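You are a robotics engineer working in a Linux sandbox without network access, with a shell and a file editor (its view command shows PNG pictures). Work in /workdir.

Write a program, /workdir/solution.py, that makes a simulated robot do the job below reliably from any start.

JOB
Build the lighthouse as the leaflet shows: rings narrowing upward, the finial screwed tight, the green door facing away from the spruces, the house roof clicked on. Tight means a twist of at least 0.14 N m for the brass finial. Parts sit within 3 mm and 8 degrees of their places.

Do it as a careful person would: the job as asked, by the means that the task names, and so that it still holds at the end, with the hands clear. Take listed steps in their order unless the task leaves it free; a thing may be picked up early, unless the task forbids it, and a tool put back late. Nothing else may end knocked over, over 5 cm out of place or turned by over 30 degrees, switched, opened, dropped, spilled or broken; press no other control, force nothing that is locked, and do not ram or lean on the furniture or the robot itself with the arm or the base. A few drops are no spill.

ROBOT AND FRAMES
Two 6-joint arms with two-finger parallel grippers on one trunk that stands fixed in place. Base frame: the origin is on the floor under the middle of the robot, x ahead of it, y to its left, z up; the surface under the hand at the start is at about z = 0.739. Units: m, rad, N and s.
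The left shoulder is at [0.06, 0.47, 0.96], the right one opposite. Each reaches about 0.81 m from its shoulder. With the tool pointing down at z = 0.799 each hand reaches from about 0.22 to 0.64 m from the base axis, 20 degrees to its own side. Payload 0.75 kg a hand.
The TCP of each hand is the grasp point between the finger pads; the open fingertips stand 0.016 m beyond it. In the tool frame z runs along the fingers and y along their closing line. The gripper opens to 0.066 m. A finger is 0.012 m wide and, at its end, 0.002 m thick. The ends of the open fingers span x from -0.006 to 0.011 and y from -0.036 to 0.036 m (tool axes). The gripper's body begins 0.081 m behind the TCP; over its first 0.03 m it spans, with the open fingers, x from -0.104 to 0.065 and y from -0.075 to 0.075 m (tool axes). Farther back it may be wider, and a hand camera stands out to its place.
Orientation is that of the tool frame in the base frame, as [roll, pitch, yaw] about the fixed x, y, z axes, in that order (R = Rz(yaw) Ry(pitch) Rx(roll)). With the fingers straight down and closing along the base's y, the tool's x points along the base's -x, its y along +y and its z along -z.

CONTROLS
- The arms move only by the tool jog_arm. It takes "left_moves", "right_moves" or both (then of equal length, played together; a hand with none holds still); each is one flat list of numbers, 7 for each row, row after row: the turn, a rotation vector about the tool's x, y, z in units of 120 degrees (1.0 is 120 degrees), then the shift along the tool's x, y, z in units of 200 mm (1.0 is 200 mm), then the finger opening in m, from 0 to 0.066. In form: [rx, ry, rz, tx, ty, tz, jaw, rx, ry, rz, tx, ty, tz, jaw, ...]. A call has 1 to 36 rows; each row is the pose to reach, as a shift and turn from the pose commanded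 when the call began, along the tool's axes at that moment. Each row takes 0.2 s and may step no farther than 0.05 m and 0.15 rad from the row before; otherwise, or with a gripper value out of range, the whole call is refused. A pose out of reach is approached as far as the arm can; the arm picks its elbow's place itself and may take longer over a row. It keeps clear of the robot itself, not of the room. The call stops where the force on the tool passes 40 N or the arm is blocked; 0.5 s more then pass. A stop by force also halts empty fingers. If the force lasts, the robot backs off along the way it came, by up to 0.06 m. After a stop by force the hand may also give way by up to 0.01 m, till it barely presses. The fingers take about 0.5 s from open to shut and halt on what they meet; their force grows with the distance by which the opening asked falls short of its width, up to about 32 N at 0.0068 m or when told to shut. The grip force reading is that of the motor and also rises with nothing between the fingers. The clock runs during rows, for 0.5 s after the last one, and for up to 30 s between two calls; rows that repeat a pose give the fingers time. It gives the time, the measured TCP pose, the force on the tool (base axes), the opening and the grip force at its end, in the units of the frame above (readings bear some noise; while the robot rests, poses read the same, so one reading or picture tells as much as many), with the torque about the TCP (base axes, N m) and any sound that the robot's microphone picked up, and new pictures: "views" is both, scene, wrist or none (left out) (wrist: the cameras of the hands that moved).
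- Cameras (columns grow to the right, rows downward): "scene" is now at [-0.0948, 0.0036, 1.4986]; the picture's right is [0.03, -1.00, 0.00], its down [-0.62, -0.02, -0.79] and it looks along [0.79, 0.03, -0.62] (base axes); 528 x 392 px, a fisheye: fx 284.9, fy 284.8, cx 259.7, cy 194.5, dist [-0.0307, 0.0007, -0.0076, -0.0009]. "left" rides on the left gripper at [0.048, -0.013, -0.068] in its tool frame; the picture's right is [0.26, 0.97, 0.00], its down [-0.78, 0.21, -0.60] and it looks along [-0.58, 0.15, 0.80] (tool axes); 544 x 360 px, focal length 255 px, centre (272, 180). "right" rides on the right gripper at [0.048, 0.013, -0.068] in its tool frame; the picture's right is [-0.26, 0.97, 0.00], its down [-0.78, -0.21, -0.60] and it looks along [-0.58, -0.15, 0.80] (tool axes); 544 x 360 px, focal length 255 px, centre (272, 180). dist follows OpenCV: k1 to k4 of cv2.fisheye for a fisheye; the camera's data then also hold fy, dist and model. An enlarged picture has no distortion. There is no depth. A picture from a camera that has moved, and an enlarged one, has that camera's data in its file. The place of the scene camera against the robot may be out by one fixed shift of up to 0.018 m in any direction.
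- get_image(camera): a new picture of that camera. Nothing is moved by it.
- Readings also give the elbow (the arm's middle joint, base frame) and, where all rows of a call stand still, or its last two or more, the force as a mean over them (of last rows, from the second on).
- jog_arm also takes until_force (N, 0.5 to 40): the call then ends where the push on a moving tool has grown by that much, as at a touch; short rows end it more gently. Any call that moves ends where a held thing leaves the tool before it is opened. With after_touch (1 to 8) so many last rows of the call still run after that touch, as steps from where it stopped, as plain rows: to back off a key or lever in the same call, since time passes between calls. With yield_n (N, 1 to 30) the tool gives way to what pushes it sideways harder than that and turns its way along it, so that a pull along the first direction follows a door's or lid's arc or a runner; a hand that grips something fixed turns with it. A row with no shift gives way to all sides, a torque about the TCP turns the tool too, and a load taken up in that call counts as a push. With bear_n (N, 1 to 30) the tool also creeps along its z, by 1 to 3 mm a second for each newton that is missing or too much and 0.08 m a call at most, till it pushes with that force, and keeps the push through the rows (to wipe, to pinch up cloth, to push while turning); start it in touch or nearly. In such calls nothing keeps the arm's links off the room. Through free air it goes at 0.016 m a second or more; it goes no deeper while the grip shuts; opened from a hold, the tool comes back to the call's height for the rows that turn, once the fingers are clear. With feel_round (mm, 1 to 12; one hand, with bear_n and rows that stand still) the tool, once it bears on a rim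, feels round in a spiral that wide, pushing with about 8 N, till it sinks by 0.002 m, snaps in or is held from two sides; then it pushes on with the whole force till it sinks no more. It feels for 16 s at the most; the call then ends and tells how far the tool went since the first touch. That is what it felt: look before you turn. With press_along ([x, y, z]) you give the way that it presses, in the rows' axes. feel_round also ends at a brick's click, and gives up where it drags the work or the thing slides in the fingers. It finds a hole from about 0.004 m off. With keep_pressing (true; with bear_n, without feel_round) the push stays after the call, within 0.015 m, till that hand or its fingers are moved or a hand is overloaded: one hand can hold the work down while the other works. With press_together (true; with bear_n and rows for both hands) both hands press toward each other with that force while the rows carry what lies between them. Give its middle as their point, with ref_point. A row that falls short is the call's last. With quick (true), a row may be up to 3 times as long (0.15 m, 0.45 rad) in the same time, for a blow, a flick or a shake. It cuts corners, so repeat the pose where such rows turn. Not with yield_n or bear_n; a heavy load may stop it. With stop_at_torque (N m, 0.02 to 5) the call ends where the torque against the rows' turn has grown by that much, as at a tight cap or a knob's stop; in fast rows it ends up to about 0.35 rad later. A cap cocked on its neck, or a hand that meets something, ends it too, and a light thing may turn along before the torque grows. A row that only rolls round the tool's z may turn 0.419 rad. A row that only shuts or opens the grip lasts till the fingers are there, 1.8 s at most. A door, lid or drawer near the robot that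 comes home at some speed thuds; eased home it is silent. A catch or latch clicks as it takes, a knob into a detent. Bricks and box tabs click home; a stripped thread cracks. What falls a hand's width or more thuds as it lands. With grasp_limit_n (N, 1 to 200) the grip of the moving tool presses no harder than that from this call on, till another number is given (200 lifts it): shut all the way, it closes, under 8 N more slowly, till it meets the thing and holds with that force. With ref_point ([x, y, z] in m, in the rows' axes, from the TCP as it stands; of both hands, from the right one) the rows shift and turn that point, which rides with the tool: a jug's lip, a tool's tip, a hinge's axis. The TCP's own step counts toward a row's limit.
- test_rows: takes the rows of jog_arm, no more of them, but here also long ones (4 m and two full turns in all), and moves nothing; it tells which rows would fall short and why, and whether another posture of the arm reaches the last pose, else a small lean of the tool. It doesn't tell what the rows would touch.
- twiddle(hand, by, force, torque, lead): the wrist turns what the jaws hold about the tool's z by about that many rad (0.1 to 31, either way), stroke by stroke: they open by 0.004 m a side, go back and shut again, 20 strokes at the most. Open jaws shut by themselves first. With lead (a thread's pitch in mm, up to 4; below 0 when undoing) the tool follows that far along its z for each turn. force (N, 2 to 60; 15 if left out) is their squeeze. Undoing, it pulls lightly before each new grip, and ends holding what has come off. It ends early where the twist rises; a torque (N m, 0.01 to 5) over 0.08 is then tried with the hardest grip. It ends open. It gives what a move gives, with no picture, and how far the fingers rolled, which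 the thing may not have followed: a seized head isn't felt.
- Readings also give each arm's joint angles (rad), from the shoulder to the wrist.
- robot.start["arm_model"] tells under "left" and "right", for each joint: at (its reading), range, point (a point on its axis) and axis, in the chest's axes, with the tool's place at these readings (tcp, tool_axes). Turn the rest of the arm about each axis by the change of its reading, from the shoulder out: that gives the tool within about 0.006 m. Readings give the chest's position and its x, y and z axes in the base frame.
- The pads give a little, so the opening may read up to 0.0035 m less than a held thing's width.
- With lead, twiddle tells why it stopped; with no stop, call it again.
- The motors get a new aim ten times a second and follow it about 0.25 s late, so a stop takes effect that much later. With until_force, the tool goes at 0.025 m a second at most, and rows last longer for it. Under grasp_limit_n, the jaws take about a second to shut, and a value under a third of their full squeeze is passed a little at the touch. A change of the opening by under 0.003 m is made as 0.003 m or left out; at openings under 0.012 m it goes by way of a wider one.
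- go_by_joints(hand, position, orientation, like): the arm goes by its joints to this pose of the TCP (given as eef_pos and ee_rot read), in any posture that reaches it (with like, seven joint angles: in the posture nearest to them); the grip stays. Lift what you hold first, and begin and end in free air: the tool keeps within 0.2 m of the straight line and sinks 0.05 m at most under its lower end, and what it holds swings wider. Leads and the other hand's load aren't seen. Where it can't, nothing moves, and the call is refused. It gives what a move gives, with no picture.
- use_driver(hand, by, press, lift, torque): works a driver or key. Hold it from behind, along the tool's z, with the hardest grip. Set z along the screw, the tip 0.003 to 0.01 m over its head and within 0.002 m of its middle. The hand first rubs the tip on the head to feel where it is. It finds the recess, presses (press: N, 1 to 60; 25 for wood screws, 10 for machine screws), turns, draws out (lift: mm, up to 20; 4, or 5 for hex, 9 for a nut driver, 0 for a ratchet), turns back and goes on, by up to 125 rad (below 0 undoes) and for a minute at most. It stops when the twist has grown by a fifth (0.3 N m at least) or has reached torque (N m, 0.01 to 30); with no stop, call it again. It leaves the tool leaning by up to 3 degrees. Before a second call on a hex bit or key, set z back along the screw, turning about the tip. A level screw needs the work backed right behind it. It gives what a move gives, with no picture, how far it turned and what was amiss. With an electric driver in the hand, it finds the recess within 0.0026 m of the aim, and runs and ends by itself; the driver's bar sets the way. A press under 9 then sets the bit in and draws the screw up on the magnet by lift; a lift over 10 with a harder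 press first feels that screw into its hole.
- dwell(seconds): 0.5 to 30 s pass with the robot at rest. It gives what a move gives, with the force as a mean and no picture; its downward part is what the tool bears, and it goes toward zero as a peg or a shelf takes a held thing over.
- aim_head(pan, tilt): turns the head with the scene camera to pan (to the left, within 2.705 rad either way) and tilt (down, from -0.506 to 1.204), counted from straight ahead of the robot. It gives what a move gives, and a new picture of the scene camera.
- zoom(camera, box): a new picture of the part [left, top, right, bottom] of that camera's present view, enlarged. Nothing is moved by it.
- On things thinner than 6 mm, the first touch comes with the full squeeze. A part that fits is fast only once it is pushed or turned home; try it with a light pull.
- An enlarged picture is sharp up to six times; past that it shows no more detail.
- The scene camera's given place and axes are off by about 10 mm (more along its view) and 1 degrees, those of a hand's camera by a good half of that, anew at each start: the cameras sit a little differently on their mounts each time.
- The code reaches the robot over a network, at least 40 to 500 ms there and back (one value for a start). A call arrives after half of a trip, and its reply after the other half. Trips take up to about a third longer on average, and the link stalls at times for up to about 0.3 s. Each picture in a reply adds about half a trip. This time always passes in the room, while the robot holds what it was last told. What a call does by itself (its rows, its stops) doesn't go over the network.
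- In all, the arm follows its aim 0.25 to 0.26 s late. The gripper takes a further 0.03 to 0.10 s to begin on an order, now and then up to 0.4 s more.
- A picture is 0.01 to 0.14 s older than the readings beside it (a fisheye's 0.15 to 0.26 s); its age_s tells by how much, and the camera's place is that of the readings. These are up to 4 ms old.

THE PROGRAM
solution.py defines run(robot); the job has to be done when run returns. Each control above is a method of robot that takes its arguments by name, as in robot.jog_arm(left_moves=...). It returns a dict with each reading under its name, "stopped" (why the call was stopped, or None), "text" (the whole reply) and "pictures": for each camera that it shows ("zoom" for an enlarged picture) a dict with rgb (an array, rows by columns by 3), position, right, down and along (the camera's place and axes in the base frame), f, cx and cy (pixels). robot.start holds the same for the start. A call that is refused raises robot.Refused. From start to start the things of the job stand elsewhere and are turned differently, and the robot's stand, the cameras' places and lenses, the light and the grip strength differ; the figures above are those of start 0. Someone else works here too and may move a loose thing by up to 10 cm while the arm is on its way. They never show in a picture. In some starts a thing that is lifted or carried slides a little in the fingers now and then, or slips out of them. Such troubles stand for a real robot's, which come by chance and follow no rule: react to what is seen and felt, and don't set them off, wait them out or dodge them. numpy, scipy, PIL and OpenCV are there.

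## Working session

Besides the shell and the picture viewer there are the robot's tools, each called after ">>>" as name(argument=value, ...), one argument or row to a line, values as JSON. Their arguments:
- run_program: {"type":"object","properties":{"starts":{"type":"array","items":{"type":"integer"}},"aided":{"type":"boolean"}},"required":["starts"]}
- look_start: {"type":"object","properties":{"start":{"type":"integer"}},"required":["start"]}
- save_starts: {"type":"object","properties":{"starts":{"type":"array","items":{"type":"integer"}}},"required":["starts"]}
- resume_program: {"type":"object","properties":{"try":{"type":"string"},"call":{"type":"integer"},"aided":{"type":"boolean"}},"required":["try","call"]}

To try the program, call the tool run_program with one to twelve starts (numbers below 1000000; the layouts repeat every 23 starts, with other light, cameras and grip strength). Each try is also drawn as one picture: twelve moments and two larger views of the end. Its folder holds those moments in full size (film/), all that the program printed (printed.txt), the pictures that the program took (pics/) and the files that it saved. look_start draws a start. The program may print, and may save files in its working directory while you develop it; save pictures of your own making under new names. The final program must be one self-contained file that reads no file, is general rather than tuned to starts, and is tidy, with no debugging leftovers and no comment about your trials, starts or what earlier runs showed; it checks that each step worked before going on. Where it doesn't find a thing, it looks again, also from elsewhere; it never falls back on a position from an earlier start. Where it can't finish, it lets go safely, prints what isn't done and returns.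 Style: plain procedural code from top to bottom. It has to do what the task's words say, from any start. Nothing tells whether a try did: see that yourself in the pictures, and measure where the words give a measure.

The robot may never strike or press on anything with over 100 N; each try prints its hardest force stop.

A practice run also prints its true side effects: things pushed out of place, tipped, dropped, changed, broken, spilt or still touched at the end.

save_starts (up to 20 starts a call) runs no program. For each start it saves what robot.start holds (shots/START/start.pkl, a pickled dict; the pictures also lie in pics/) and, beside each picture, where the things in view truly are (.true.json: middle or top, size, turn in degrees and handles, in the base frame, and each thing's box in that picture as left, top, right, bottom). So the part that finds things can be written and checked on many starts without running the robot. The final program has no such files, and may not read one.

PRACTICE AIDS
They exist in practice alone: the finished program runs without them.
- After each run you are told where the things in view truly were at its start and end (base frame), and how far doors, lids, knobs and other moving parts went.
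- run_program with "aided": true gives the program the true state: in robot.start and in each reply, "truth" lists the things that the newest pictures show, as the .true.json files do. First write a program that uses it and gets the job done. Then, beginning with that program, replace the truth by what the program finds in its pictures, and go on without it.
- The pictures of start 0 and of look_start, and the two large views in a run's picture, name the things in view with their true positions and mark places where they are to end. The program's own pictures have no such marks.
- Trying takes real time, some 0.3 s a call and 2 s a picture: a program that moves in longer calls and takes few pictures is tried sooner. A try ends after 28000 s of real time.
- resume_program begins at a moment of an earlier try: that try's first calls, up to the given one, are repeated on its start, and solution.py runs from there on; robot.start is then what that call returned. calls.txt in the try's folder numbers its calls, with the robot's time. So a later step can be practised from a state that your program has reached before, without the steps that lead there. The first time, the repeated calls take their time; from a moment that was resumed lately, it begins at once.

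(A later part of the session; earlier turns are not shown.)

```bash
cd /workdir && cat src/25_colour.py src/30_fit.py src/52_parts.py
```

```text
# ---------------------------------------------------------------- colours

# For each paint, the ranges of log(red/green), log(blue/green) and log(brightness/128).
PAINT = np.float32([ranges for _, ranges in sorted({
    RED: [(0.58, 2.8), (-2.0, 1.0), (-1.1, 0.9)],
    GREEN: [(-2.6, -0.56), (-1.2, -0.32), (-0.9, 0.8)],
    BRASS: [(0.0, 0.44), (-3.0, -0.5), (-1.1, 0.6)],
    AMBER: [(0.03, 0.42), (-3.4, -0.3), (-0.3, 0.9)],
    BRICK: [(0.27, 0.75), (-1.7, -0.2), (-1.3, 0.6)],
    WOOD: [(0.05, 0.35), (-0.9, -0.18), (-1.0, 0.6)],
    BARK: [(0.25, 0.75), (-1.0, -0.2), (-1.4, 0.1)],
    WHITE: [(-0.08, 0.05), (-0.07, 0.04), (-0.35, 0.9)],
    GREY: [(-0.11, 0.0), (-0.01, 0.08), (-1.3, 0.45)],
    BLACK: [(-0.15, 0.06), (-0.06, 0.09), (-3.0, -0.15)],
    STONE: [(0.0, 0.1), (-0.11, -0.02), (0.1, 0.8)],
    SHADE: [(-0.12, 0.2), (-0.2, 0.12), (-1.3, 0.0)],
    MAT: [(-0.45, -0.19), (-0.24, -0.05), (-0.4, 0.5)],
    SHEEN: [(-0.4, 0.6), (-3.0, -0.3), (-3.0, 0.7)],
    DARK: [(-1.2, 0.6), (-0.6, 0.7), (-3.0, -0.55)],
    WIRE: [(-1.2, 0.6), (-0.6, 0.7), (-3.0, -0.3)],
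    GLASS: [(-3.0, 3.0), (-3.0, 3.0), (-3.0, 0.9)],
}.items())])
STONE_COLOUR = np.array([205, 195, 182])


def tone(rgb):
    r, g, b = np.moveaxis(np.log(rgb + np.float32(8)), -1, 0)
    return r - g, b - g, np.maximum(np.maximum(r, g), b) - np.float32(np.log(136))


def likeness(tones, paint):
    """From 0 to 1, how well tones go with a paint; a sheen may make it paler, and give black any hue."""
    pale = np.clip(1.4 - 1.6 * tones[2], 0.5, 1)
    low, high = PAINT[paint, :, 0], PAINT[paint, :, 1]
    red, blue, light = (t - np.clip(t, np.minimum(low[..., k], low[..., k] * pale), np.maximum(high[..., k], high[..., k] * pale))
                        for k, t in enumerate(tones))
    spread = 0.03 + 0.02 * np.exp(-1.5 * tones[2]) + ((paint == BLACK) & (tones[2] < -1.05))
    d = (red ** 2 + blue ** 2) / spread ** 2 + (light / 0.2) ** 2
    return 1 / (1 + d * np.sqrt(d))


def prepare(picture, gain=1):
    """A picture made ready for fitting, with the camera's pose as the robot gives it."""
    u, _, v = np.linalg.svd(np.column_stack([picture['right'], picture['down'], picture['along']]))
    return dict(rgb=cv2.GaussianBlur(picture['rgb'] * np.float32(gain) * np.ones(3, np.float32), (0, 0), 0.6), f=picture['f'],
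                centre=np.array([picture['cx'], picture['cy']]) - 0.5, given=pose(u @ v, picture['position']))


# ---------------------------------------------------------------- fitting shapes to pictures


def pixels(pic, points):
    """Columns and rows of points given in the camera's frame."""
    return points[..., :2] / np.maximum(points[..., 2:], 1e-4) * pic['f'] + pic['centre']


def inside(pic, uv, margin=2):
    h, w = pic['rgb'].shape[:2]
    return (uv[..., 0] > margin) & (uv[..., 1] > margin) & (uv[..., 0] < w - 1 - margin) & (uv[..., 1] < h - 1 - margin)


def sample(image, uv):
    uv = np.ascontiguousarray(uv, np.float32)
    return cv2.remap(image, uv, None, cv2.INTER_LINEAR, borderMode=cv2.BORDER_REPLICATE)


def cross(a, b):
    return a[..., [1, 2, 0]] * b[..., [2, 0, 1]] - a[..., [2, 0, 1]] * b[..., [1, 2, 0]]


def hidden(points, mesh, T):
    """Which points (camera frame) have some thickness of the mesh at T in front of them."""
    V = apply(T, mesh['V'])
    flat, spots = V[:, :2] / np.maximum(V[:, 2:], 1e-4), points[:, :2] / points[:, 2:]
    near = ((spots >= flat.min(0)) & (spots <= flat.max(0))).all(1) & (points[:, 2] > V[:, 2].min())
    if not near.any():
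        return near
    corners = flat[mesh['F']]
    A = V[mesh['F'][((corners.max(1) >= spots[near].min(0)) & (corners.min(1) <= spots[near].max(0))).all(1)]]
    planes = cross(A, np.roll(A, -1, axis=1))
    volume = (planes[:, 0] * A[:, 2]).sum(1)
    p = points[near] + 1e-7 * np.array([0.7, 1.3, 0])
    s = [(planes[:, k] * np.sign(volume)[:, None]) @ p.T for k in range(3)]
    face, point = np.nonzero((s[0] > 0) & (s[1] > 0) & (s[2] > 0))
    share = np.abs(volume[face]) / (s[0][face, point] + s[1][face, point] + s[2][face, point])
    depth = np.bincount(point, -np.sign(volume[face]) * np.maximum(1 - share, 0), len(p)) * norm(p, axis=1)
    near[near] = depth > 0.4 * MM
    return near


def outline(pic, mesh, T, others=(), count=250):
    """Points along the visible contours and creases of a mesh, with their normals in the picture."""
    V = apply(T, mesh['V'])
    facing = -(unit(mesh['N'] @ T[:3, :3].T) * unit(V[mesh['F'][:, 0]])).sum(1)[mesh['sides']]
    contour = facing.prod(1) < 0
    ids = np.flatnonzero((contour | (mesh['sharp'] & (facing.min(1) > 0.1))) & (V[mesh['edges'], 2].min(1) > 0.01))
    ends = pixels(pic, V[mesh['edges'][ids]])
    run = np.concatenate([[0], np.cumsum(norm(ends[:, 1] - ends[:, 0], axis=1))])
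    at = np.arange(0.7, run[-1], max(2.0, run[-1] / 5000))
    k = np.searchsorted(run, at) - 1
    t = (at - run[k]) / (run[k + 1] - run[k])
    shown = np.flatnonzero(inside(pic, ends[k, 0] + t[:, None] * (ends[k, 1] - ends[k, 0])))
    stride = len(shown) // (2 * count) + 1
    k, t = k[shown[::stride]], t[shown[::stride]]
    a, b = mesh['edges'][ids[k]].T
    t = t * V[a, 2] / (t * V[a, 2] + (1 - t) * V[b, 2])
    points = mesh['V'][a] + t[:, None] * (mesh['V'][b] - mesh['V'][a])
    wire = mesh['paint'][mesh['sides'][ids[k], 0]] >= WIRE  # a wire has two contours, and does not show before its own part
    seen = ~hidden(apply(T, points) * (1 + wire[:, None]), mesh, T) & ~(wire & (np.arange(len(k)) % 2 > 0))
    whole = max(seen.sum(), 1) * len(at) / max(len(shown), 1)
    for other, U in others:
        seen[seen] = ~hidden(apply(T, points[seen]), other, U)
    k, t, points = k[seen], t[seen], points[seen]
    e = ids[k]
    front = facing[e].argmax(1)
    face, back = mesh['sides'][e, front], mesh['sides'][e, 1 - front]
    uv = pixels(pic, apply(T, points))
    normal = unit(ends[k, 1] - ends[k, 0]) @ [[0, 1], [-1, 0]]
    inward = pixels(pic, apply(T, points * 0.99 + 0.01 * mesh['V'][mesh['F'][face]].mean(1))) - uv
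    normal *= np.where((normal * inward).sum(1) > 0, -1, 1)[:, None]
    return dict(points=points, uv=uv, normal=normal, edge=e, t=t, inner=mesh['paint'][face],
                outer=np.where(contour[e], -1, mesh['paint'][back]), spacing=stride * max(2.0, run[-1] / 5000),
                pixel=np.abs(V[:, 2].mean()) / pic['f'], share=len(k) / max(whole, 1))


def edge_worth(line, before, after):
    """How well the colours on the two sides of edges go with an outline's paints."""
    inner, outer = line['inner'][:, None], line['outer'][:, None]
    beyond = likeness(tone(after), np.where(outer < 0, inner, outer))
    worth = (0.04 + 0.96 * likeness(tone(before), inner)) * np.where(outer < 0, 1 - 0.6 * beyond, 0.1 + 0.9 * beyond)
    return np.where(inner >= WIRE, 1, worth)


def edge_strength(line, before, at, after):
    """The step in colour across edges, which counts more in the dark; for wires, how much they stand out from both sides."""
    ridge = np.abs(at - np.clip(at, np.minimum(before, after), np.maximum(before, after)))
    ridge, step, light = (v @ np.ones(3, np.float32) for v in (ridge, (after - before) ** 2, before + after))
    return np.where(line['inner'][:, None] == WIRE, ridge, np.sqrt(step)) / np.minimum(0.25 + light / 800, 1)


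def find_edges(pic, line, reach):
    """For each outline point, the offsets and worths of the three likeliest edges along its normal."""
    steps = np.arange(-int(reach) - 2, int(reach) + 3)
    normal = line['normal'][:, None]
    rays, along = line['uv'][:, None] + steps[:, None] * normal, normal @ [[0, 1], [-1, 0]]
    span = np.where(line['inner'] == WIRE, max(2.0, 1.4 * MM / line['pixel']), 1)[:, None, None]
    colours = [sum(sample(pic['rgb'], rays + k * span * normal + j * along) for j in (-1, 0, 1)) / 3 for k in range(-2, 3)]
    strength = edge_strength(line, *colours[1:4])
    left, mid, right = strength[:, :-2], strength[:, 1:-1], strength[:, 2:]
    worth = (mid >= left) * (mid > right) * mid ** 2 / (mid ** 2 + 20 ** 2) * edge_worth(line, colours[0], colours[4])[:, 1:-1]
    offset = steps[1:-1] + np.clip((right - left) / np.maximum(4 * mid - 2 * left - 2 * right, 1e-6), -0.5, 0.5)
    best = np.argsort(-worth, axis=1)[:, :3]
    return np.take_along_axis(offset, best, 1), np.take_along_axis(worth, best, 1)


def match(sight, T, slack):
    """Distances (px) from the outline at T to the edges found, their weights, and their slopes against T."""
    pic, line = sight['pic'], sight['line']
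    P = apply(T, line['points'])
    gaps = sight['offset'] - ((pixels(pic, P) - line['uv']) * line['normal']).sum(1)[:, None]
    noise = np.hypot(0.5, 0.12 * MM * pic['f'] / P[:, 2])
    chance = sight['worth'] * np.exp(-0.5 * gaps ** 2 / (slack ** 2 + 2 * noise[:, None] ** 2))
    best = chance.argmax(1)
    gap, chance = gaps[np.arange(len(P)), best], chance.max(1)
    sight['hit'] = chance / (chance + 0.15) * 1.15
    sight['support'] = sight['hit'].mean()
    weight = sight['hit'] / noise ** 2 * min(1, 40 / len(P)) / (1 + 0.2 * slack ** 2)
    pull = np.column_stack([line['normal'], -(line['normal'] * P[:, :2]).sum(1) / P[:, 2]]) * pic['f'] / P[:, 2:]
    slope = pull[:, :, None] * np.column_stack([line['points'], np.ones(len(P))])[:, None]
    return gap, weight, slope.reshape(-1, 12)


def fit(sights, sigma, reaches=(10, 5, 3), x=None):
    """Corrections x, of prior spread sigma, that lay meshes on the edges in their pictures.

    A sight holds pic, mesh, place (x -> pose in the camera's frame) and what may hide the mesh;
    it is given the support that its outline finds. Returns x and its covariance.
    """
    sigma = np.asarray(sigma, float)
    x = np.zeros(len(sigma)) if x is None else np.array(x, float)
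    for reach in reaches:
        live = []
        for s in sights:
            T = s['place'](x)
            s['line'], s['support'] = outline(s['pic'], s['mesh'], T, s.get('others', ()), s.get('count', 250)), 0.0
            s['hit'] = np.zeros(len(s['line']['uv']))
            if len(s['hit']) >= 8:
                s['offset'], s['worth'] = find_edges(s['pic'], s['line'], reach * s.get('wider', 1))
                s['moves'] = np.zeros((12, len(x)))
                for k in s.get('free', range(len(x))):
                    s['moves'][:, k] = (s['place'](x + 1e-6 * (np.arange(len(x)) == k)) - T)[:3].ravel() / 1e-6
                live.append(s)
        for slack in (0.6 * reach, 0.4 * reach, 0.25 * reach, 0.2 * reach):
            H, g = np.diag(sigma ** -2), -x / sigma ** 2
            for s in live:
                gap, weight, slope = match(s, s['place'](x), slack * s.get('wider', 1))
                J = slope @ s['moves']
                H, g = H + J.T @ (J * weight[:, None]), g + J.T @ (gap * weight)
            x = x + np.linalg.solve(H, g)
    return x, inv(H)


def filling(pic, mesh, T, others):
    """How well, from 0 to 1, the colours on the visible faces of a mesh go with their paints, and the area of these."""
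    points, face = surface(mesh['V'], mesh['F'], 3.5 * MM)
    P = apply(T, points)
    area = -((mesh['N'][face] @ T[:3, :3].T) * unit(P)).sum(1) * (3.5 * MM) ** 2
    seen = (area > 0) & inside(pic, pixels(pic, P)) & (mesh['paint'][face] < WIRE)
    for other, U in [(mesh, T), *others]:
        seen[seen] = ~hidden(P[seen], other, U)
    if not seen.any():
        return 1.0, 0.0
    alike = likeness(tone(sample(pic['rgb'], pixels(pic, P[None, seen]))[0]), mesh['paint'][face[seen]])
    return np.average(alike, weights=area[seen]), area[seen].sum()


def slide(pic, mesh, T, reach, depth=0.0, others=(), cells=14):
    """The best score of an outline against edges of its paint, and T moved there, by up to reach across the view and depth along it."""
    line = outline(pic, mesh, T, others, 40)
    if len(line['uv']) < 8:
        return 0.0, T
    P = apply(T, line['points'])
    k = max(1, round(reach / line['pixel'] / cells))
    across, along = (np.arange(-int(r / cell), int(r / cell) + 1) * cell for r, cell in ((reach, k * line['pixel']), (depth, 2 * k * line['pixel'])))
    grid = np.stack(np.meshgrid(across, across, along), -1).reshape(-1, 3)
    moves = grid @ shortest_turn(Z, P.mean(0)).T
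    if k not in pic:
        pic[k] = cv2.resize(pic['rgb'], None, fx=1 / k, fy=1 / k, interpolation=cv2.INTER_AREA)
    uv = (pixels(pic, P[:, None] + moves) + 0.5) / k - 0.5
    colours = [sample(pic[k], uv + side * line['normal'][:, None]) for side in (-1.2, 0, 1.2)]
    step = edge_strength(line, *colours) ** 2
    score = (step / (step + 30 ** 2) * edge_worth(line, colours[0], colours[2])).mean(0)
    score *= 1 - 0.1 * ((grid / [reach, reach, depth + MM]) ** 2).sum(1)
    return score.max(), shifted(T, moves[score.argmax()])


# ---------------------------------------------------------------- finding the parts


def slabs(w):
    """Pose, outline and height of the ledge and the mats."""
    return [(w.ledge, LEDGE_RIM, DECK * MM), *((T, PAD_RIM, MAT_THICKNESS * MM) for T in w.mats)]


def outside(rim, points):
    """How far points lie outside an outline."""
    return (points[:, :2] @ rim[:, :2].T + rim[:, 2]).max(1)


def grounded(w, part, T, eye):
    """The poses on the line of sight from eye through T at which a part can rest, by how little they cut into things."""
    ray = apply(T, part.middle) - eye
    foot = apply(T, part.shell)[:, 2].min() - w.table
    sinks = {0, part.socket} if T[2, 2] > 0.9 and part.name in PEGGED else {0}
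    options = []
    for on, sink in [(None, 0), *itertools.product(range(3), sinks)]:
        level = 0 if on is None else slabs(w)[on][2] * w.size - sink
        U = shifted(T, ray * (level - foot) / ray[2])
        cut = 0
        for k, (slab, rim, top) in enumerate(slabs(w)):
            points = apply(inv(slab) @ U, part.middle[None] if k == on else part.shell)
            beyond = outside(rim, points)
            cut = max(cut, beyond[0] if k == on else np.minimum(-beyond, top - points[:, 2]).max())
        options.append((cut, U))
    goal = goal_of(w, part)
    U = shifted(T, ray * ((goal[:2, 3] - eye[:2]) @ ray[:2] / (ray[:2] @ ray[:2]) - 1))
    if norm(apply(U, part.middle)[:2] - goal[:2, 3]) < 0.6 * part.radius and -0.02 < (U - goal)[2, 3] < entry(w, part) + 0.02:
        options = [option for option in options if not part.on_rod or norm((option[1] - goal)[:2, 3]) > 0.7 * part.radius]
        options += [(0, shifted(U, ray * (height - (U - goal)[2, 3]) / ray[2])) for height in {0, part.socket, max((U - goal)[2, 3], 0)}]
    options.sort(key=lambda option: option[0])
    return [U for cut, U in options if cut < options[0][0] + 4 * MM]


def screens(w, pic, part, T):
    """What may hide a part near T in a picture, with poses in the camera's frame."""
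    eye, C = pic['camera'][:3, 3], inv(pic['camera'])
    ray = unit(apply(T, part.middle) - eye)
    near = [(other.mesh, other.T) for other in w.parts if other is not part and other.T is not None
            and norm(np.cross(apply(other.T, other.middle) - eye, ray)) < 0.07]
    return [*pic.get('screens', []), *((mesh, C @ U) for mesh, U in [(LEDGE, w.ledge), *((PAD, mat) for mat in w.mats), *near])]


def fit_part(w, part, pics, T, tilt, height, reaches=(8, 5, 3), aside=6 * MM):
    """Fits a part to pictures, of which the last is trusted most; tilt, height and aside tell how far T may be off."""
    def moved(x):
        return nudged(T @ pose(p=part.middle), x) @ pose(p=-part.middle)

    sights = [dict(pic=pic, mesh=part.mesh, others=screens(w, pic, part, T), count=120,
                   place=lambda x, C=inv(pic['camera']), earlier=pic is not pics[-1]: C @ shifted(moved(x), earlier * x[6:]))
              for pic in pics]
    x = fit(sights, [aside, aside, height, tilt, tilt, 0.2] + [2 * MM] * 3, reaches)[0]
    score = 0.8 * part.radius * (T[2, 2] > 0.8 and not any('hand' in pic for pic in pics))  # from afar, upright is likelier
    for s in sights:
        line, (alike, area) = s['line'], filling(s['pic'], part.mesh, s['place'](x), s['others'])
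        score += (s['hit'] - 0.55).sum() * line['spacing'] * line['pixel'] + (alike - 0.9) * area / (5 * MM)
        support = s['support'] * min(1, 3 * line['share']) * min(1, alike / 0.7)
    return SimpleNamespace(T=moved(x), support=support, score=score, sights=sights)


def lookalikes(part, T):
    """The poses in which the part has nearly the same outline as at T."""
    turns = [about(2, np.pi / 8) if part.name in REVERSIBLE else about(0, np.pi)]
    if part.boxy:
        turns = [R for R in CUBE_TURNS if np.trace(R) < 2]
    return [T @ pose(R, part.middle - R @ part.middle) for R in turns]


def likeliest(expected, rivals):
    """The expected fit, unless a rival is clearly better."""
    return best_of([expected, *(rival for rival in rivals if rival.score > expected.score + 6 * MM)])


def levelled(part, T):
    """T turned onto the nearest face of the part."""
    down = -T[2, :3]
    faces = np.array([-Z, *part.faces]) @ about(2, part.round * np.arctan2(down[1], down[0])).T
    return T @ pose(shortest_turn(faces[np.argmax(faces @ down)], down), part.middle) @ pose(p=-part.middle)


def slid(w, part, pic, T):
    """T moved a little along the table, to where it goes best with a picture."""
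    U = pic['camera'] @ slide(pic, part.mesh, inv(pic['camera']) @ T, 7 * MM, 0, screens(w, pic, part, T), 8)[1]
    return on_ray(U, pic['camera'], T[2, 3])


def refine(w, part, pics, T):
    """The resting pose near T that explains the pictures best; flat on a face, unless it clearly leans."""
    eye = pics[0]['camera'][:3, 3]
    free = best_of(fit_part(w, part, pics, V, 0.15, MM) for U in grounded(w, part, T, eye) for V in (U, slid(w, part, pics[-1], U)))
    free = likeliest(free, (fit_part(w, part, pics, V, 0.15, MM) for U in lookalikes(part, free.T) for V in grounded(w, part, U, eye)))
    flat = best_of(fit_part(w, part, pics, V, 1e-4, 0.7 * MM) for U in grounded(w, part, levelled(part, free.T), eye)
                   for V in (U, slid(w, part, pics[-1], U)))
    return flat if flat.support > free.support - 0.04 and flat.score > 0.8 * free.score else free


def attitudes(part, effort):
    """Turns to try for a part: upright; then on each of its faces; then any."""
    any_way = [about(2, spin) @ about(1, tilt) @ Z for tilt in np.arange(20, 90 if part.name in REVERSIBLE else 180, 20) * DEG
               for spin in ([0] if part.round else np.arange(0, 360 / len(part.turns), 45) * DEG)]
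    for down in ([-Z], [face for face in part.faces if face[2] > -0.99], any_way)[effort]:
        count = int(1 + 19 * abs(down[0])) if part.round else (24, 24, 16)[effort]
        for heading in np.arange(count if effort or part.round else count // len(part.turns)) * 2 * np.pi / count:
            yield about(2, heading) @ shortest_turn(down, -Z)


def explained(w, pic):
    """The pixels that show the fingers or known parts, and the paints of the ledge and the leaflet."""
    C = inv(pic['camera'])
    canvas = np.full(pic['rgb'].shape[:2], 255, np.uint8)
    things = [*pic.get('screens', []), *((part.mesh, C @ part.T) for part in w.parts if part.T is not None)]
    for mesh, T in sorted(things, key=lambda thing: -thing[1][2, 3]):
        paint_map(pic, mesh, T, canvas)
    shown = (canvas != 255) & (likeness(pic['tone'], np.minimum(canvas, WIRE)) + (canvas >= DARK) > 0.1)
    return shown, paint_map(pic, LEDGE, C @ w.ledge, paint_map(pic, leaflet_mesh(*w.leaflet), C))


def seeds(w, pic, paint, known, count):
    """Points over the table where a picture shows patches of a paint that nothing known explains."""
    if paint == WIRE:
        shown = np.minimum(cv2.morphologyEx(pic['tone'][2], cv2.MORPH_BLACKHAT, np.ones((7, 7))), 0.6) * 3
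    else:
        shown = likeness(pic['tone'], paint) * (1 - (known[1] == STONE) * likeness(pic['tone'], STONE))
    taken = cv2.dilate(np.uint8(known[0] | (known[1] == (SHADE if paint >= WHITE else BRASS))), np.ones((5, 5)))
    shown, points = top_view({**pic, 'rgb': np.pad((shown * (1 - taken))[3:-3, 3:-3], 3)}, w.table + 0.025)
    blob = (cv2.GaussianBlur(shown, (0, 0), 4 if paint >= WHITE else 2.2) - cv2.GaussianBlur(shown, (0, 0), 16)) * w.tabletop
    out = []
    while len(out) < count and blob.max() > 0.08:
        out.append(points.reshape(-1, 3)[blob.argmax()])
        blob[norm(points - out[-1], axis=2) < 0.024] = 0
    return out


def search(w, part, pic, seed, effort):
    """The likeliest poses of a part round a seed."""
    C, eye = inv(pic['camera']), pic['camera'][:3, 3]
    others = screens(w, pic, part, pose(p=seed))
    others = [other for other in others if hidden(apply(C, seed + 0.02 * np.array([X, -X, Y, -Y])), *other).any()]
    tries = sorted((slide(pic, part.blurred, C @ pose(R, seed - R @ part.middle), 0.01 + part.radius / 2, 0, others, 9)
                    for R in attitudes(part, effort)), key=lambda tried: -tried[0])
    return [fit_part(w, part, [pic], T, 0.2, 2 * MM, (10, 6, 4, 3)) for score, rough in tries[:4 + effort] if score > 0.2
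            for T in grounded(w, part, pic['camera'] @ rough, eye)]


def is_new(w, pic, known, part, T):
    """Whether a part at T is in its place, or else before the leaflet, within the picture and not mostly on pixels that are known."""
    uv = project(pic, apply(T, part.shell[None] * 0.8 + 0.2 * part.middle))
    shown = sample(np.float32(known[0]), uv).mean() < 0.6 and inside(pic, uv).mean() > (0.95 if 'hand' in pic else 0.5)
    return shown and behind(w.leaflet, apply(T, part.middle)) < -0.25 * part.radius or sits(part, T, goal_of(w, part), 8 * MM, 10 * DEG)


def misses(part, T):
    """How often a hand has sought the part at T in vain."""
    return sum(norm(apply(T - U, part.middle)) < 0.012 for U in part.missed)


def find_parts(w, pic, wanted=None):
    """Looks in a picture for the parts whose place is unknown, for a wanted one also round its goal; the clearest are taken first."""
    pic['tone'] = tone(pic['rgb'])
    offers = []
    for effort, enough in enumerate((0.8, 0.75, 0.7 if 'hand' in pic else 0.55)):
        missing = {part.name: part for part in w.parts if part.T is None}
        known = explained(w, pic)
        spots = {paint: seeds(w, pic, paint, known, 2 + 2 * sum(paint in part.paints for part in w.parts if part.T is None))
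                 for paint in {paint for part in missing.values() for paint in part.paints}}
        offers += [(part.name, found) for part in missing.values() for paint in part.paints for seed in spots[paint]
                   for found in search(w, part, pic, seed, effort)]
        if wanted and wanted.T is None:
            offers += [(wanted.name, found) for height in (0, wanted.socket)
                       for found in search(w, wanted, pic, apply(goal_of(w, wanted), wanted.middle + height * Z), effort)]
        for name, found in sorted(offers, key=lambda offer: -offer[1].score):
            part = next((part for part in [wanted, *w.parts] if part and part.name == name and part.T is None), None)
            if part and found.support > enough - 0.1 and found.score > 0 and is_new(w, pic, known, part, found.T):
                found = refine(w, part, [pic], found.T)
                if found.support > min(enough + 0.1 * misses(part, found.T), 0.85) and is_new(w, pic, known, part, found.T):
                    part.T, part.seen, part.found, part.effort = found.T, [pic], found, effort
                    known = explained(w, pic)


def review(w, pic):
    """Finds the mats anew if they have moved, and forgets the places of the parts that a picture from the head does not show there."""
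    C = inv(w.head)
    things = [(LEDGE, C @ w.ledge), *((part.mesh, C @ part.T) for part in w.parts if part.T is not None)]
    for k, mat in enumerate(w.mats):
        found = fit_flat(pic, PAD, mat, others=things)
        if found.score < 0.6:
            found = best_of([found, fit_mat(pic, find_mats(pic, w.ledge)[k])])
        w.mats[k] = found.T
    w.furniture = furniture(w)
    for part in w.parts:
        built_in = part.done and (part.on_rod or any(other.base is part and other.done for other in w.parts))
        if part.T is not None and not built_in:
            found = fit_part(w, part, [pic], part.T, 0.02, MM, (5, 3))
            if found.support < (0.3 if part.done else 0.55) and found.sights[0]['line']['share'] > 0.5:
                part.T, part.done = None, False
```

```bash
cd /workdir && cat src/60_plan.py src/70_handle.py
```

```text
# ---------------------------------------------------------------- choosing grasps

HOVER = 0.018


def grasps_of(grips, size):
    """Poses of the tool in a part's frame, the width that each holds, and a cost for holding less firmly."""
    poses, widths, costs = [], [], []
    for (axis, width, height, reluctance), side, pitch, (depth, higher) in itertools.product(
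            grips, (1, -1), np.arange(-150, 180, 7.5), ((5, 0), (11, 0), (11, 2.5), (11, 5), (11, 8), (13, 0))):
        up = X if axis[2] else Z
        R = np.column_stack([np.cross(side * axis, -up), side * axis, -up]) @ about(1, pitch * DEG)
        poses.append(pose(R, (height * size * Z + higher * up - R @ [3.3, 0, depth]) * MM))
        widths.append(width * size * MM)
        costs.append(reluctance + 0.12 * higher + 0.004 * depth ** 2 + 0.5 * (pitch / 90) ** 2 + 0.06 * max(0, width * size - 48))
    return np.array(poses), np.array(widths), np.array(costs)


def goal_of(w, part):
    """A part's place: on the ledge, or on the house as this really stands."""
    if part.base and part.base.done and not part.on_rod:
        T = part.base.T
        return pose(shortest_turn(T[:3, 2], Z) @ T[:3, :3], apply(T, part.seat - part.base.seat))
    return scaled(w.ledge, 1 / w.size) @ pose(p=part.seat)


def entry(w, part):
    """How far above its place a part comes clear of its socket or the rod."""
    return ROD_TOP * MM * w.size - part.seat[2] if part.on_rod else part.socket


def is_threaded(w, part, T):
    """Whether a part at T may be on the rod or in its socket."""
    off = (T - goal_of(w, part))[:3, 3]
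    return norm(off[:2]) < part.radius and off[2] < entry(w, part)


def way_in(T, rise):
    """Tool poses at a grasp T, backed off from it along the fingers, and raised over it."""
    backed = [shifted(T, -back * T[..., :3, 2]) for back in (0, 0.012, 0.028, 0.05)]
    return np.stack(backed + [shifted(T, share * rise * Z) for share in (0.2, 0.45, 0.7, 1)], -3)


def station(w, part, T, rise=0.04, toll=0.0, seat=None):
    """A pose of a part, with a first estimate of what each hand, grasp and turn of it costs there."""
    tools = T @ part.turns @ part.grasps[:, None]
    corners = np.array([(x, y, z) for x, half, z in ((-112, 25, -97), (65, 4, -62), (0, 75, -72)) for y in (-half, half)]) * MM
    clear = (tools[..., 2, :3] @ corners.T).min(-1) + tools[..., 2, 3] > w.table + 5 * MM
    costs = np.full((2, *clear.shape), np.inf)
    for cost, hand in zip(costs, HANDS):
        q = joints_for(hand, way_in(tools[clear], rise)[:, [0, 3, 5, 7]])
        spare = leeway(q).min(1)
        strain = 6 * np.maximum(0.4 - spare, 0) ** 2 + 0.08 * (q[:, 0, 3] ** 2 + 0.3 * q[:, 0, 5] ** 2)
        cost[clear] = np.where(spare > 0, toll + strain + 0.5 * (1 + tools[clear][:, 2, 2]), np.inf)
    return SimpleNamespace(T=T, rise=rise, seat=seat, costs=costs.reshape(-1, len(part.turns)), checked=set())


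def leg_of(part, stop, choice):
    """The hand, the grasp's number and the tool's pose for the cheapest turn of a choice."""
    hand, k = divmod(choice, len(part.grasps))
    return HANDS[hand], k, stop.T @ part.turns[stop.costs[choice].argmin()] @ part.grasps[k]


def check(w, room, part, stop, choice):
    """Adds to the costs of a choice at a station for coming close to things; tells whether it was checked before."""
    known = True
    while (choice, (spin := stop.costs[choice].argmin())) not in stop.checked and np.isfinite(stop.costs[choice, spin]):
        hand, k, T = leg_of(part, stop, choice)
        q = joints_for(hand, way_in(T, stop.rise))
        free = clearance(w, room, hand, q[:1], part.openings[k], enough=0.008)[0]
        if free > 0.5 * MM:
            free = clearance(w, room, hand, q, part.openings[k], enough=0.008).min()
        stop.costs[choice, spin] += 1.5 * MM / free - 0.15 if free > 0.5 * MM and leeway(q).min() > 0 else np.inf
        stop.checked.add((choice, spin))
        known = False
    return known


def cheapest_chain(w, room, part, start, rests, goals):
    """The cheapest series of legs (choice, from, to) that brings a part from start to a goal by way of up to two rests."""
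    stops = [start, *rests, *goals]
    table = np.array([stop.costs.min(1) for stop in stops])
    while True:
        reached, trail, best = np.where(np.arange(len(stops)) == 0, 0, np.inf), [], (np.inf,)
        for legs in range(1, 4 if rests else 2):
            taking = reached[:, None] + table
            putting = taking.min(0) + np.tile(part.costs, 2) + table
            reached = putting.min(1)
            trail.append((taking.argmin(0), putting.argmin(1)))
            end = len(stops) - len(goals) + reached[-len(goals):].argmin()
            best = min(best, (reached[end], legs, end))
            reached[-len(goals):] = np.inf
        if np.isinf(best[0]):
            return np.inf, []
        chain, end = [], best[2]
        for sources, choices in trail[:best[1]][::-1]:
            chain.insert(0, (choices[end], sources[choices[end]], end))
            end = chain[0][1]
        ends = [(choice, k) for choice, *pair in chain for k in pair]
        if all([check(w, room, part, stops[k], choice) for choice, k in ends]):
            return best[0], [(choice, stops[a], stops[b]) for choice, a, b in chain]
        for choice, k in ends:
            table[k, choice] = stops[k].costs[choice].min()


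def free_spots(w, part):
    """Points on the table and near the edges of the mats where a part can be set down with room round it."""
    grid = np.stack(np.meshgrid(np.arange(0.29, 0.6, 0.01), np.arange(-0.5, 0.5, 0.01), w.table), -1).reshape(-1, 3)
    things = [apply(other.T, other.shell) for other in w.parts if other is not part and other.T is not None]
    room = cKDTree(np.concatenate([w.leaflet, *things])[:, :2]).query(grid[:, :2])[0]
    for k, (T, rim, top) in enumerate(slabs(w)):
        beyond = outside(rim, apply(inv(T), grid))
        on_mat = (beyond < -0.6 * part.radius - 0.012) & (k > 0)
        room = np.where(on_mat, room, np.minimum(room, beyond))
        grid[on_mat, 2] += top * w.size
    crowding = 4 * np.maximum(part.radius + 0.045 - room, 0) + (room < part.radius + 0.012)
    wishes = [(0.33, 0), (0.36, 0.25), (0.36, -0.25), *(apply(T, -0.1 * X)[:2] for T in w.mats)]
    return grid[np.unique([np.argmin(norm(grid[:, :2] - wish, axis=1) + crowding) for wish in wishes])]


def rests_for(w, part):
    """Stations at which a part can be set down and taken anew; a peg may stand in another's hole meanwhile."""
    rests = [station(w, part, goal_of(w, other), toll=2, seat=other) for other in w.parts
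             if other is not part and not other.done and other.seat[2] == part.seat[2] and part.round and not part.on_rod]
    for spot, face in itertools.product(free_spots(w, part), part.faces):
        rolls = part.round and abs(face[2]) < 0.9
        for heading in np.arange(0, 360, 30 if rolls or not part.round else 360) * DEG:
            R = about(2, heading) @ shortest_turn(face, -Z)
            T = pose(R, spot - R @ part.middle + Z * ((part.shell - part.middle) @ face).max())
            rests.append(station(w, part, T, toll=1 + 0.5 * rolls))
    return rests


def goals_for(w, part):
    """Stations at a part's place; a part on the rod may be let go above it if the hand has no room."""
    return [station(w, part, shifted(goal_of(w, part), up * Z), entry(w, part) + HOVER - up, 50 * up, part)
            for up in (0, 0.01, 0.025, 0.045, 0.07, 0.1) if up == 0 or up < part.socket - 0.01]


def plan(w, part):
    """The cost and the legs of the best way to bring a part to its place; from near there, it is first lifted clear."""
    rise = max(0.04, is_threaded(w, part, part.T) * (entry(w, part) + HOVER - (part.T - goal_of(w, part))[2, 3]))
    room, start, goals = obstacles(w, part), station(w, part, part.T, rise), goals_for(w, part)
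    cost, chain = cheapest_chain(w, room, part, start, [], goals)
    if cost > 6:
        cost, chain = cheapest_chain(w, room, part, start, rests_for(w, part), goals)
    return cost, chain


def put_hardest_first(w):
    """Sorts the parts whose order is free by what each would cost if it came last."""
    def hardness(part):
        if part.name not in ANY_ORDER:
            return 0
        later = altered(w, parts=[altered(other, T=goal_of(w, other), done=True) if other is not part and other.name in ANY_ORDER else other
                                  for other in w.parts])
        cost = 0 if part.T is None or part.done else plan(later, part)[0]
        return min(cost, 50) + 10 * norm(goal_of(w, part)[:3, 3] - SHOULDER['right'])

    w.parts = sorted(w.parts, key=hardness, reverse=True)


# ---------------------------------------------------------------- taking parts and putting them down


def locate(w, part):
    """Looks for a part that is not where it was, from the head and then from the hands."""
    watch_ledge(w)
    pic = scene_picture(w)
    review(w, pic)
    find_parts(w, pic, part)
    for arm in w.arms.values():
        for x, y in ((0.62, 0.08), (0.68, 0.25), (0.65, 0.45), (0.4, 0.45), (0.4, 0.15)):
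            if part.T is None:
                options = view_poses(w, obstacles(w), arm, np.array([x, y * SIDE[arm.hand], w.table]), 0.27, 0.03)
                for q in sorted(options, key=lambda q: (links(arm.hand, q)[0] @ arm.mount)[2, 2])[:1]:
                    travel(w, arm, q)
                    find_parts(w, hand_picture(w, arm), part)
        park(w, arm)
    if part.T is None:
        raise Mishap('it is nowhere to be seen')


def inspect(w, arm, part):
    """Corrects the pose of a part by a picture from the hand; if that fails again where the head clearly sees it, the head is trusted."""
    found = refine(w, part, [*part.seen, hand_picture(w, arm)], part.T)
    if found.support > 0.5 or found.sights[-1]['support'] > 0.3 and sits(part, found.T, part.T, 4 * MM, 10 * DEG):
        part.T = found.T
    elif not misses(part, part.T):
        part.missed.append(part.T)
        part.T = None
        raise Mishap('it is not where it was')


def opening(w, room, hand, T, least):
    """How far to open the fingers with the tool at T: wider than the least, as far as there is room."""
    q = joints_for(hand, way_in(T, 0)[:4])
    gaps = np.minimum(least + np.array([16, 12, 8, 4, 0]) * MM, WIDE)
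    return max(gaps, key=lambda gap: min(clearance(w, room, hand, q, gap).min(), (gap - least) / 2 + 4 * MM))


def take(w, part):
    """Picks a part up in the way that suits its next station; returns the arm and that station."""
    for looks in range(3):
        chain = plan(w, part)[1]
        if not chain:
            part.T, part.blocked = None, part.blocked + 1
            raise Mishap('no grasp leads to its place')
        choice, start, stop = chain[0]
        hand, k, T = leg_of(part, start, choice)
        arm, before = w.arms[hand], joints_for(hand, shifted(T, -0.05 * T[:3, 2]))
        looked = looks == 2 or looks and np.abs(before - arm.q).max() < 0.3
        park(w, other_arm(w, arm))
        arm.jaw = opening(w, obstacles(w, part), hand, T, part.openings[k]) if looked else WIDE
        travel(w, arm, before)
        if looked:
            break
        inspect(w, arm, part)
    reach_in(w, arm, T)
    part.T, part.seen, arm.release = None, [], part.openings[k]
    part.fast, w.clicked = part.name not in FASTENED, False
    grip(w, arm, 0.0)
    if abs(arm.gap + 1.5 * MM - part.widths[k]) > 5 * MM:
        raise Mishap('the grasp missed')
    hold(arm, part, inv(part.grasps[k]))
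    onward(w, arm, [0.015 * Z], 0.003)
    onward(w, arm, [(start.rise - 0.015) * Z], 0.008)
    return arm, stop


def reach_in(w, arm, T):
    """Moves the open fingers, ever more slowly, along their length to T."""
    for back, step in ((0.025, 0.008), (0.012, 0.005), (0.005, 0.003), (0, 0.003), (0, 0.003), (0, 0.003)):
        if norm((arm.tcp - T)[:3, 3]) > 2 * MM:
            move(w, arm, shifted(T, -back * T[:3, 2]), step)


def hold(arm, part, H):
    arm.held, arm.load = H, np.pad(apply(H, part.shell[::8]), ((0, 0), (0, 1)))


def let_go(w, arm, least):
    """Opens the fingers and draws them back."""
    relax(w, arm)
    arm.held, arm.load = None, NO_LOAD
    grip(w, arm, opening(w, obstacles(w), arm.hand, arm.tcp, least))
    move(w, arm, shifted(arm.tcp, -0.05 * arm.tcp[:3, 2]), 0.005)


def look_in_hand(w, arm, part, pic):
    """Corrects how the hand holds a part, which may have slid or swung between the fingers."""
    def tried(H):
        sight = dict(pic=pic, mesh=part.mesh, others=others, place=lambda x: C @ pose(turn(x[3:]), x[:3]) @ H)
        x = fit([sight], [0.75 * MM, 0.25 * MM, 0.75 * MM, 0.0075, 0.025, 0.0075], (20, 12, 8, 5, 3))[0]
        score = (sight['hit'] - 0.3).sum() * sight['line']['spacing']
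        return SimpleNamespace(score=score, support=sight['support'], H=arm.mount @ sight['place'](x), sights=[sight])

    C, others = inv(arm.mount), screens(w, pic, part, arm.tcp @ arm.held)
    found = tried(arm.held)
    if found.support < 0.75:
        swung = best_of(tried(arm.mount @ slide(pic, part.mesh, C @ pose(about(1, swing)) @ arm.held, 8 * MM, 8 * MM, others, 8)[1])
                        for swing in np.linspace(-0.75, 0.75, 7))
        found = swung if swung.score > 1.15 * found.score + 10 and swung.support > min(0.8, found.support + 0.3) else found
    if found.support > 0.3:
        R = shortest_turn(arm.held[:3, 2], found.H[:3, 2]) @ arm.held[:3, :3] if part.round else found.H[:3, :3]
        hold(arm, part, pose(R, found.H[:3, 3]))
    return found


def look_at_seat(w, arm, part, pic, seat):
    """The small shift and turn by which the place of seat seems to differ, to this hand in this posture, from where it is known to be."""
    def seeming(x):
        return nudged(pose(p=arm.tcp[:3, 3]), x) @ pose(p=-arm.tcp[:3, 3])

    C = inv(pic['camera'])
    marks = [(MAST, w.ledge)] * seat.on_rod + [(base.mesh, base.T) for base in [seat.base] if base and base.done]
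    things = [(other.mesh, other.T) for other in w.parts if other.done] + [(part.mesh, part.T if arm.held is None else arm.tcp @ arm.held)]
    sights = [dict(pic=pic, mesh=mesh, others=[*pic['screens'], *((other, C @ U) for other, U in things if other is not mesh)],
                   place=lambda x, T=T, k=k: C @ seeming(x) @ level_nudge(T, x[3 + 3 * k:] * (k > 0)))
              for k, (mesh, T) in enumerate([*marks, (LEDGE, w.ledge)])]
    x = fit(sights, [0.4 * MM] * 3 + [0.002] * 3 + [0.25 * MM, 0.25 * MM, 0.002] * len(marks), (14, 8, 5, 3))[0]
    if np.concatenate([[1] * 10, *(s['hit'] for s in sights)]).mean() < 0.3:
        raise Mishap('the ledge is not where it was')
    return SimpleNamespace(change=seeming(x), sights=sights)


def find_stop(w, arm, part, stop):
    """The station, as planned if it can be, and the turn there that suit the way in which the part is really held."""
    def stations():
        if stop:
            yield station(w, held, stop.T, stop.rise, seat=stop.seat)
            yield from (altered(goal, seat=part) for goal in goals_for(w, held))
        for faces in (part.faces, [arm.held[2, :3], -(arm.tcp @ arm.held)[2, :3]]):
            yield from sorted(rests_for(w, altered(held, faces=faces)), key=lambda rest: rest.costs[choice].min() + 9 * bool(rest.seat))

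    held = altered(part, grasps=inv(arm.held)[None], openings=[arm.release])
    room, choice = obstacles(w), HANDS.index(arm.hand)
    for option in stations():
        check(w, room, held, option, choice)
        if np.isfinite(option.costs[choice].min()):
            return option, part.turns[option.costs[choice].argmin()]
    raise Mishap('it cannot be put down as it is held')


def give_of(arm):
    """How far (m) the tool gives way to each newton from below."""
    return jacobian(arm.hand, arm.q)[:, 2] ** 2 @ GIVE


def lower(w, arm, floor, push, stride=2.0):
    """Lowers the tool, by about stride newtons at a time, until it is at the level floor or pushes that hard."""
    for _ in range(20):
        held_back = arm.tcp[2, 3] - links(arm.hand, arm.aim)[0][2, 3] - 1.5 * MM
        if arm.tcp[2, 3] < floor or max(arm.force[2] - arm.friction, 0.6 * held_back / give_of(arm)) > push:
            break
        onward(w, arm, [-np.clip(stride * give_of(arm), 1.5 * MM, 2 * stride * MM) * Z])
    return arm.tcp[2, 3] < floor


def approach(w, arm, T, heights):
    """Comes down to just above T with all joints running one way, and notes the force that friction alone shows."""
    for height in heights:
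        move(w, arm, shifted(T, height * MM * Z), 0.003)
    arm.friction = min(arm.force[2], 1.5 + 3 * MM / give_of(arm))


def enter(w, arm, part, T, tries):
    """Seeks the socket whose rim the held part would touch with the tool at T; tells whether the part has sunk in.

    Each try comes down a little farther in or out and, if it meets the rim, sweeps from side to side.
    """
    outward, sideways = about(2, arm.q[0]).T[:2] * MM
    floor = T[2, 3] - max(3.2 * MM, (part.socket - 6.5 * MM) * (not part.on_rod))
    for k, offset in enumerate(tries):
        approach(w, arm, shifted(T, offset * outward + np.sin(2 * k) * sideways), (6, 2.5) if k else (12, 6, 2.5))
        if not lower(w, arm, floor + (k == 0) * 1.5 * MM, 1.5):
            onward(w, arm, np.outer([6, -12, 9, -3], sideways), 1.5 * MM)
        sunk = lower(w, arm, floor, 3)
        if is_caught(w, arm) if part.name == 'finial' else sunk:
            return True
        move(w, arm, shifted(T, 0.012 * Z))
    return False


def is_caught(w, arm):
    """Whether the held part, with the push taken off, stays put when the hand tugs it to either side."""
    sideways, places = about(2, arm.q[0])[:, 1], []
    relax(w, arm)
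    for shift in (5, -10, 5):
        onward(w, arm, [shift * MM * sideways], 0.003)
        places.append(arm.tcp[:3, 3] @ sideways)
    return np.ptp(places) < 6 * MM


def put(w, arm, part, stop):
    """Brings the held part to a station, or to any rest, and sets it down or into its socket."""
    stop, spin = find_stop(w, arm, part, stop)
    travel(w, arm, withdrawn(arm.hand, joints_for(arm.hand, shifted(stop.T @ spin @ inv(arm.held), stop.rise * Z)), 0.04, 0.03))
    for tries in ((0, 0.8, -0.8), (0, 1.5, -1.5, 0.5), (-0.5, 2.3, -2.3, 1, -1, 3.2, -3.2), (0, 1, -1)):
        pic = hand_picture(w, arm)
        look_in_hand(w, arm, part, pic)
        if stop.seat:
            look_at_seat(w, arm, part, pic, stop.seat)
        stop, spin = find_stop(w, arm, part, stop)
        travel(w, arm, joints_for(arm.hand, shifted(stop.T @ spin @ inv(arm.held), stop.rise * Z)))
        if insert(w, arm, part, stop, spin, tries) if stop.seat else set_down(w, arm, stop.T @ spin @ inv(arm.held)):
            break
        onward(w, arm, [(stop.T[2, 3] + stop.rise - (arm.tcp @ arm.held)[2, 3]) * Z], 0.004)
    else:
        raise Mishap('it does not go in')
    let_go(w, arm, arm.release)
    part.T = (goal_of(w, stop.seat) if stop.seat else stop.T) @ spin
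    return stop


def set_down(w, arm, T):
    approach(w, arm, T, (12, 4))
    lower(w, arm, T[2, 3] - MM, 1.5)
    return True


def insert(w, arm, part, stop, spin, tries):
    """Puts the held part into its socket or on the rod; tells whether it is in."""
    pic = hand_picture(w, arm)
    look_in_hand(w, arm, part, pic)
    goal = look_at_seat(w, arm, part, pic, stop.seat).change @ goal_of(w, stop.seat) @ spin
    home, rim = (goal @ pose(p=height * Z) @ inv(arm.held) for height in (0, part.socket))
    if not enter(w, arm, part, rim, tries):
        return False
    if part.name == 'finial':
        lower(w, arm, rim[2, 3] - 7 * MM, 2)
        return True
    if part.on_rod:
        if not lower(w, arm, rim[2, 3] - 8 * MM, 5):
            return False
        grip(w, arm, 0.0, 8)
        way = goal[:3, 2] * ((home + stop.T - goal_of(w, part) - links(arm.hand, arm.aim)[0])[2, 3] + 2 * MM)
        onward(w, arm, [way], 0.006)
        return True
    lower(w, arm, home[2, 3] - 4 * MM, 5, 4)
    look_in_hand(w, arm, part, hand_picture(w, arm))
    return sits(part, arm.tcp @ arm.held, goal, 7 * MM, 12 * DEG)


def sits(part, T, goal, within, askew):
    """Whether a part at T is at goal, within a distance and an angle."""
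    off = inv(goal) @ T
    angle = angle_between(off[:3, 2], Z) if part.round else min(norm(turn_vector(off @ spin)) for spin in part.turns)
    return norm(apply(off, part.middle) - part.middle) < within and angle < askew


def is_home(w, part, T):
    """Whether a part that is seen at T is in its place; those in shallow pockets are judged more strictly."""
    return part.fast and sits(part, T, goal_of(w, part), *((3 * MM, 4 * DEG) if part.boxy else (4.5 * MM, 10 * DEG)))


def confirm(w, arm, part):
    """Checks with two cameras that a part sits in its place."""
    close = hand_picture(w, arm)
    park(w, arm)
    watch_ledge(w)
    pics = [close, scene_picture(w, apply(part.T, part.middle))]
    expected, *rivals = (fit_part(w, part, pics, T, 0.06, 5 * MM, aside=0.2 * MM + 0.003 * part.seat[2])
                         for T in [part.T, *lookalikes(part, part.T) * (part.name not in FASTENED)])
    found = likeliest(expected, rivals)
    shown = max(s['support'] for s in found.sights) > 0.55
    part.done = shown and is_home(w, part, found.T)
    part.T = found.T if part.done or shown and found is not expected else None
    return found
```

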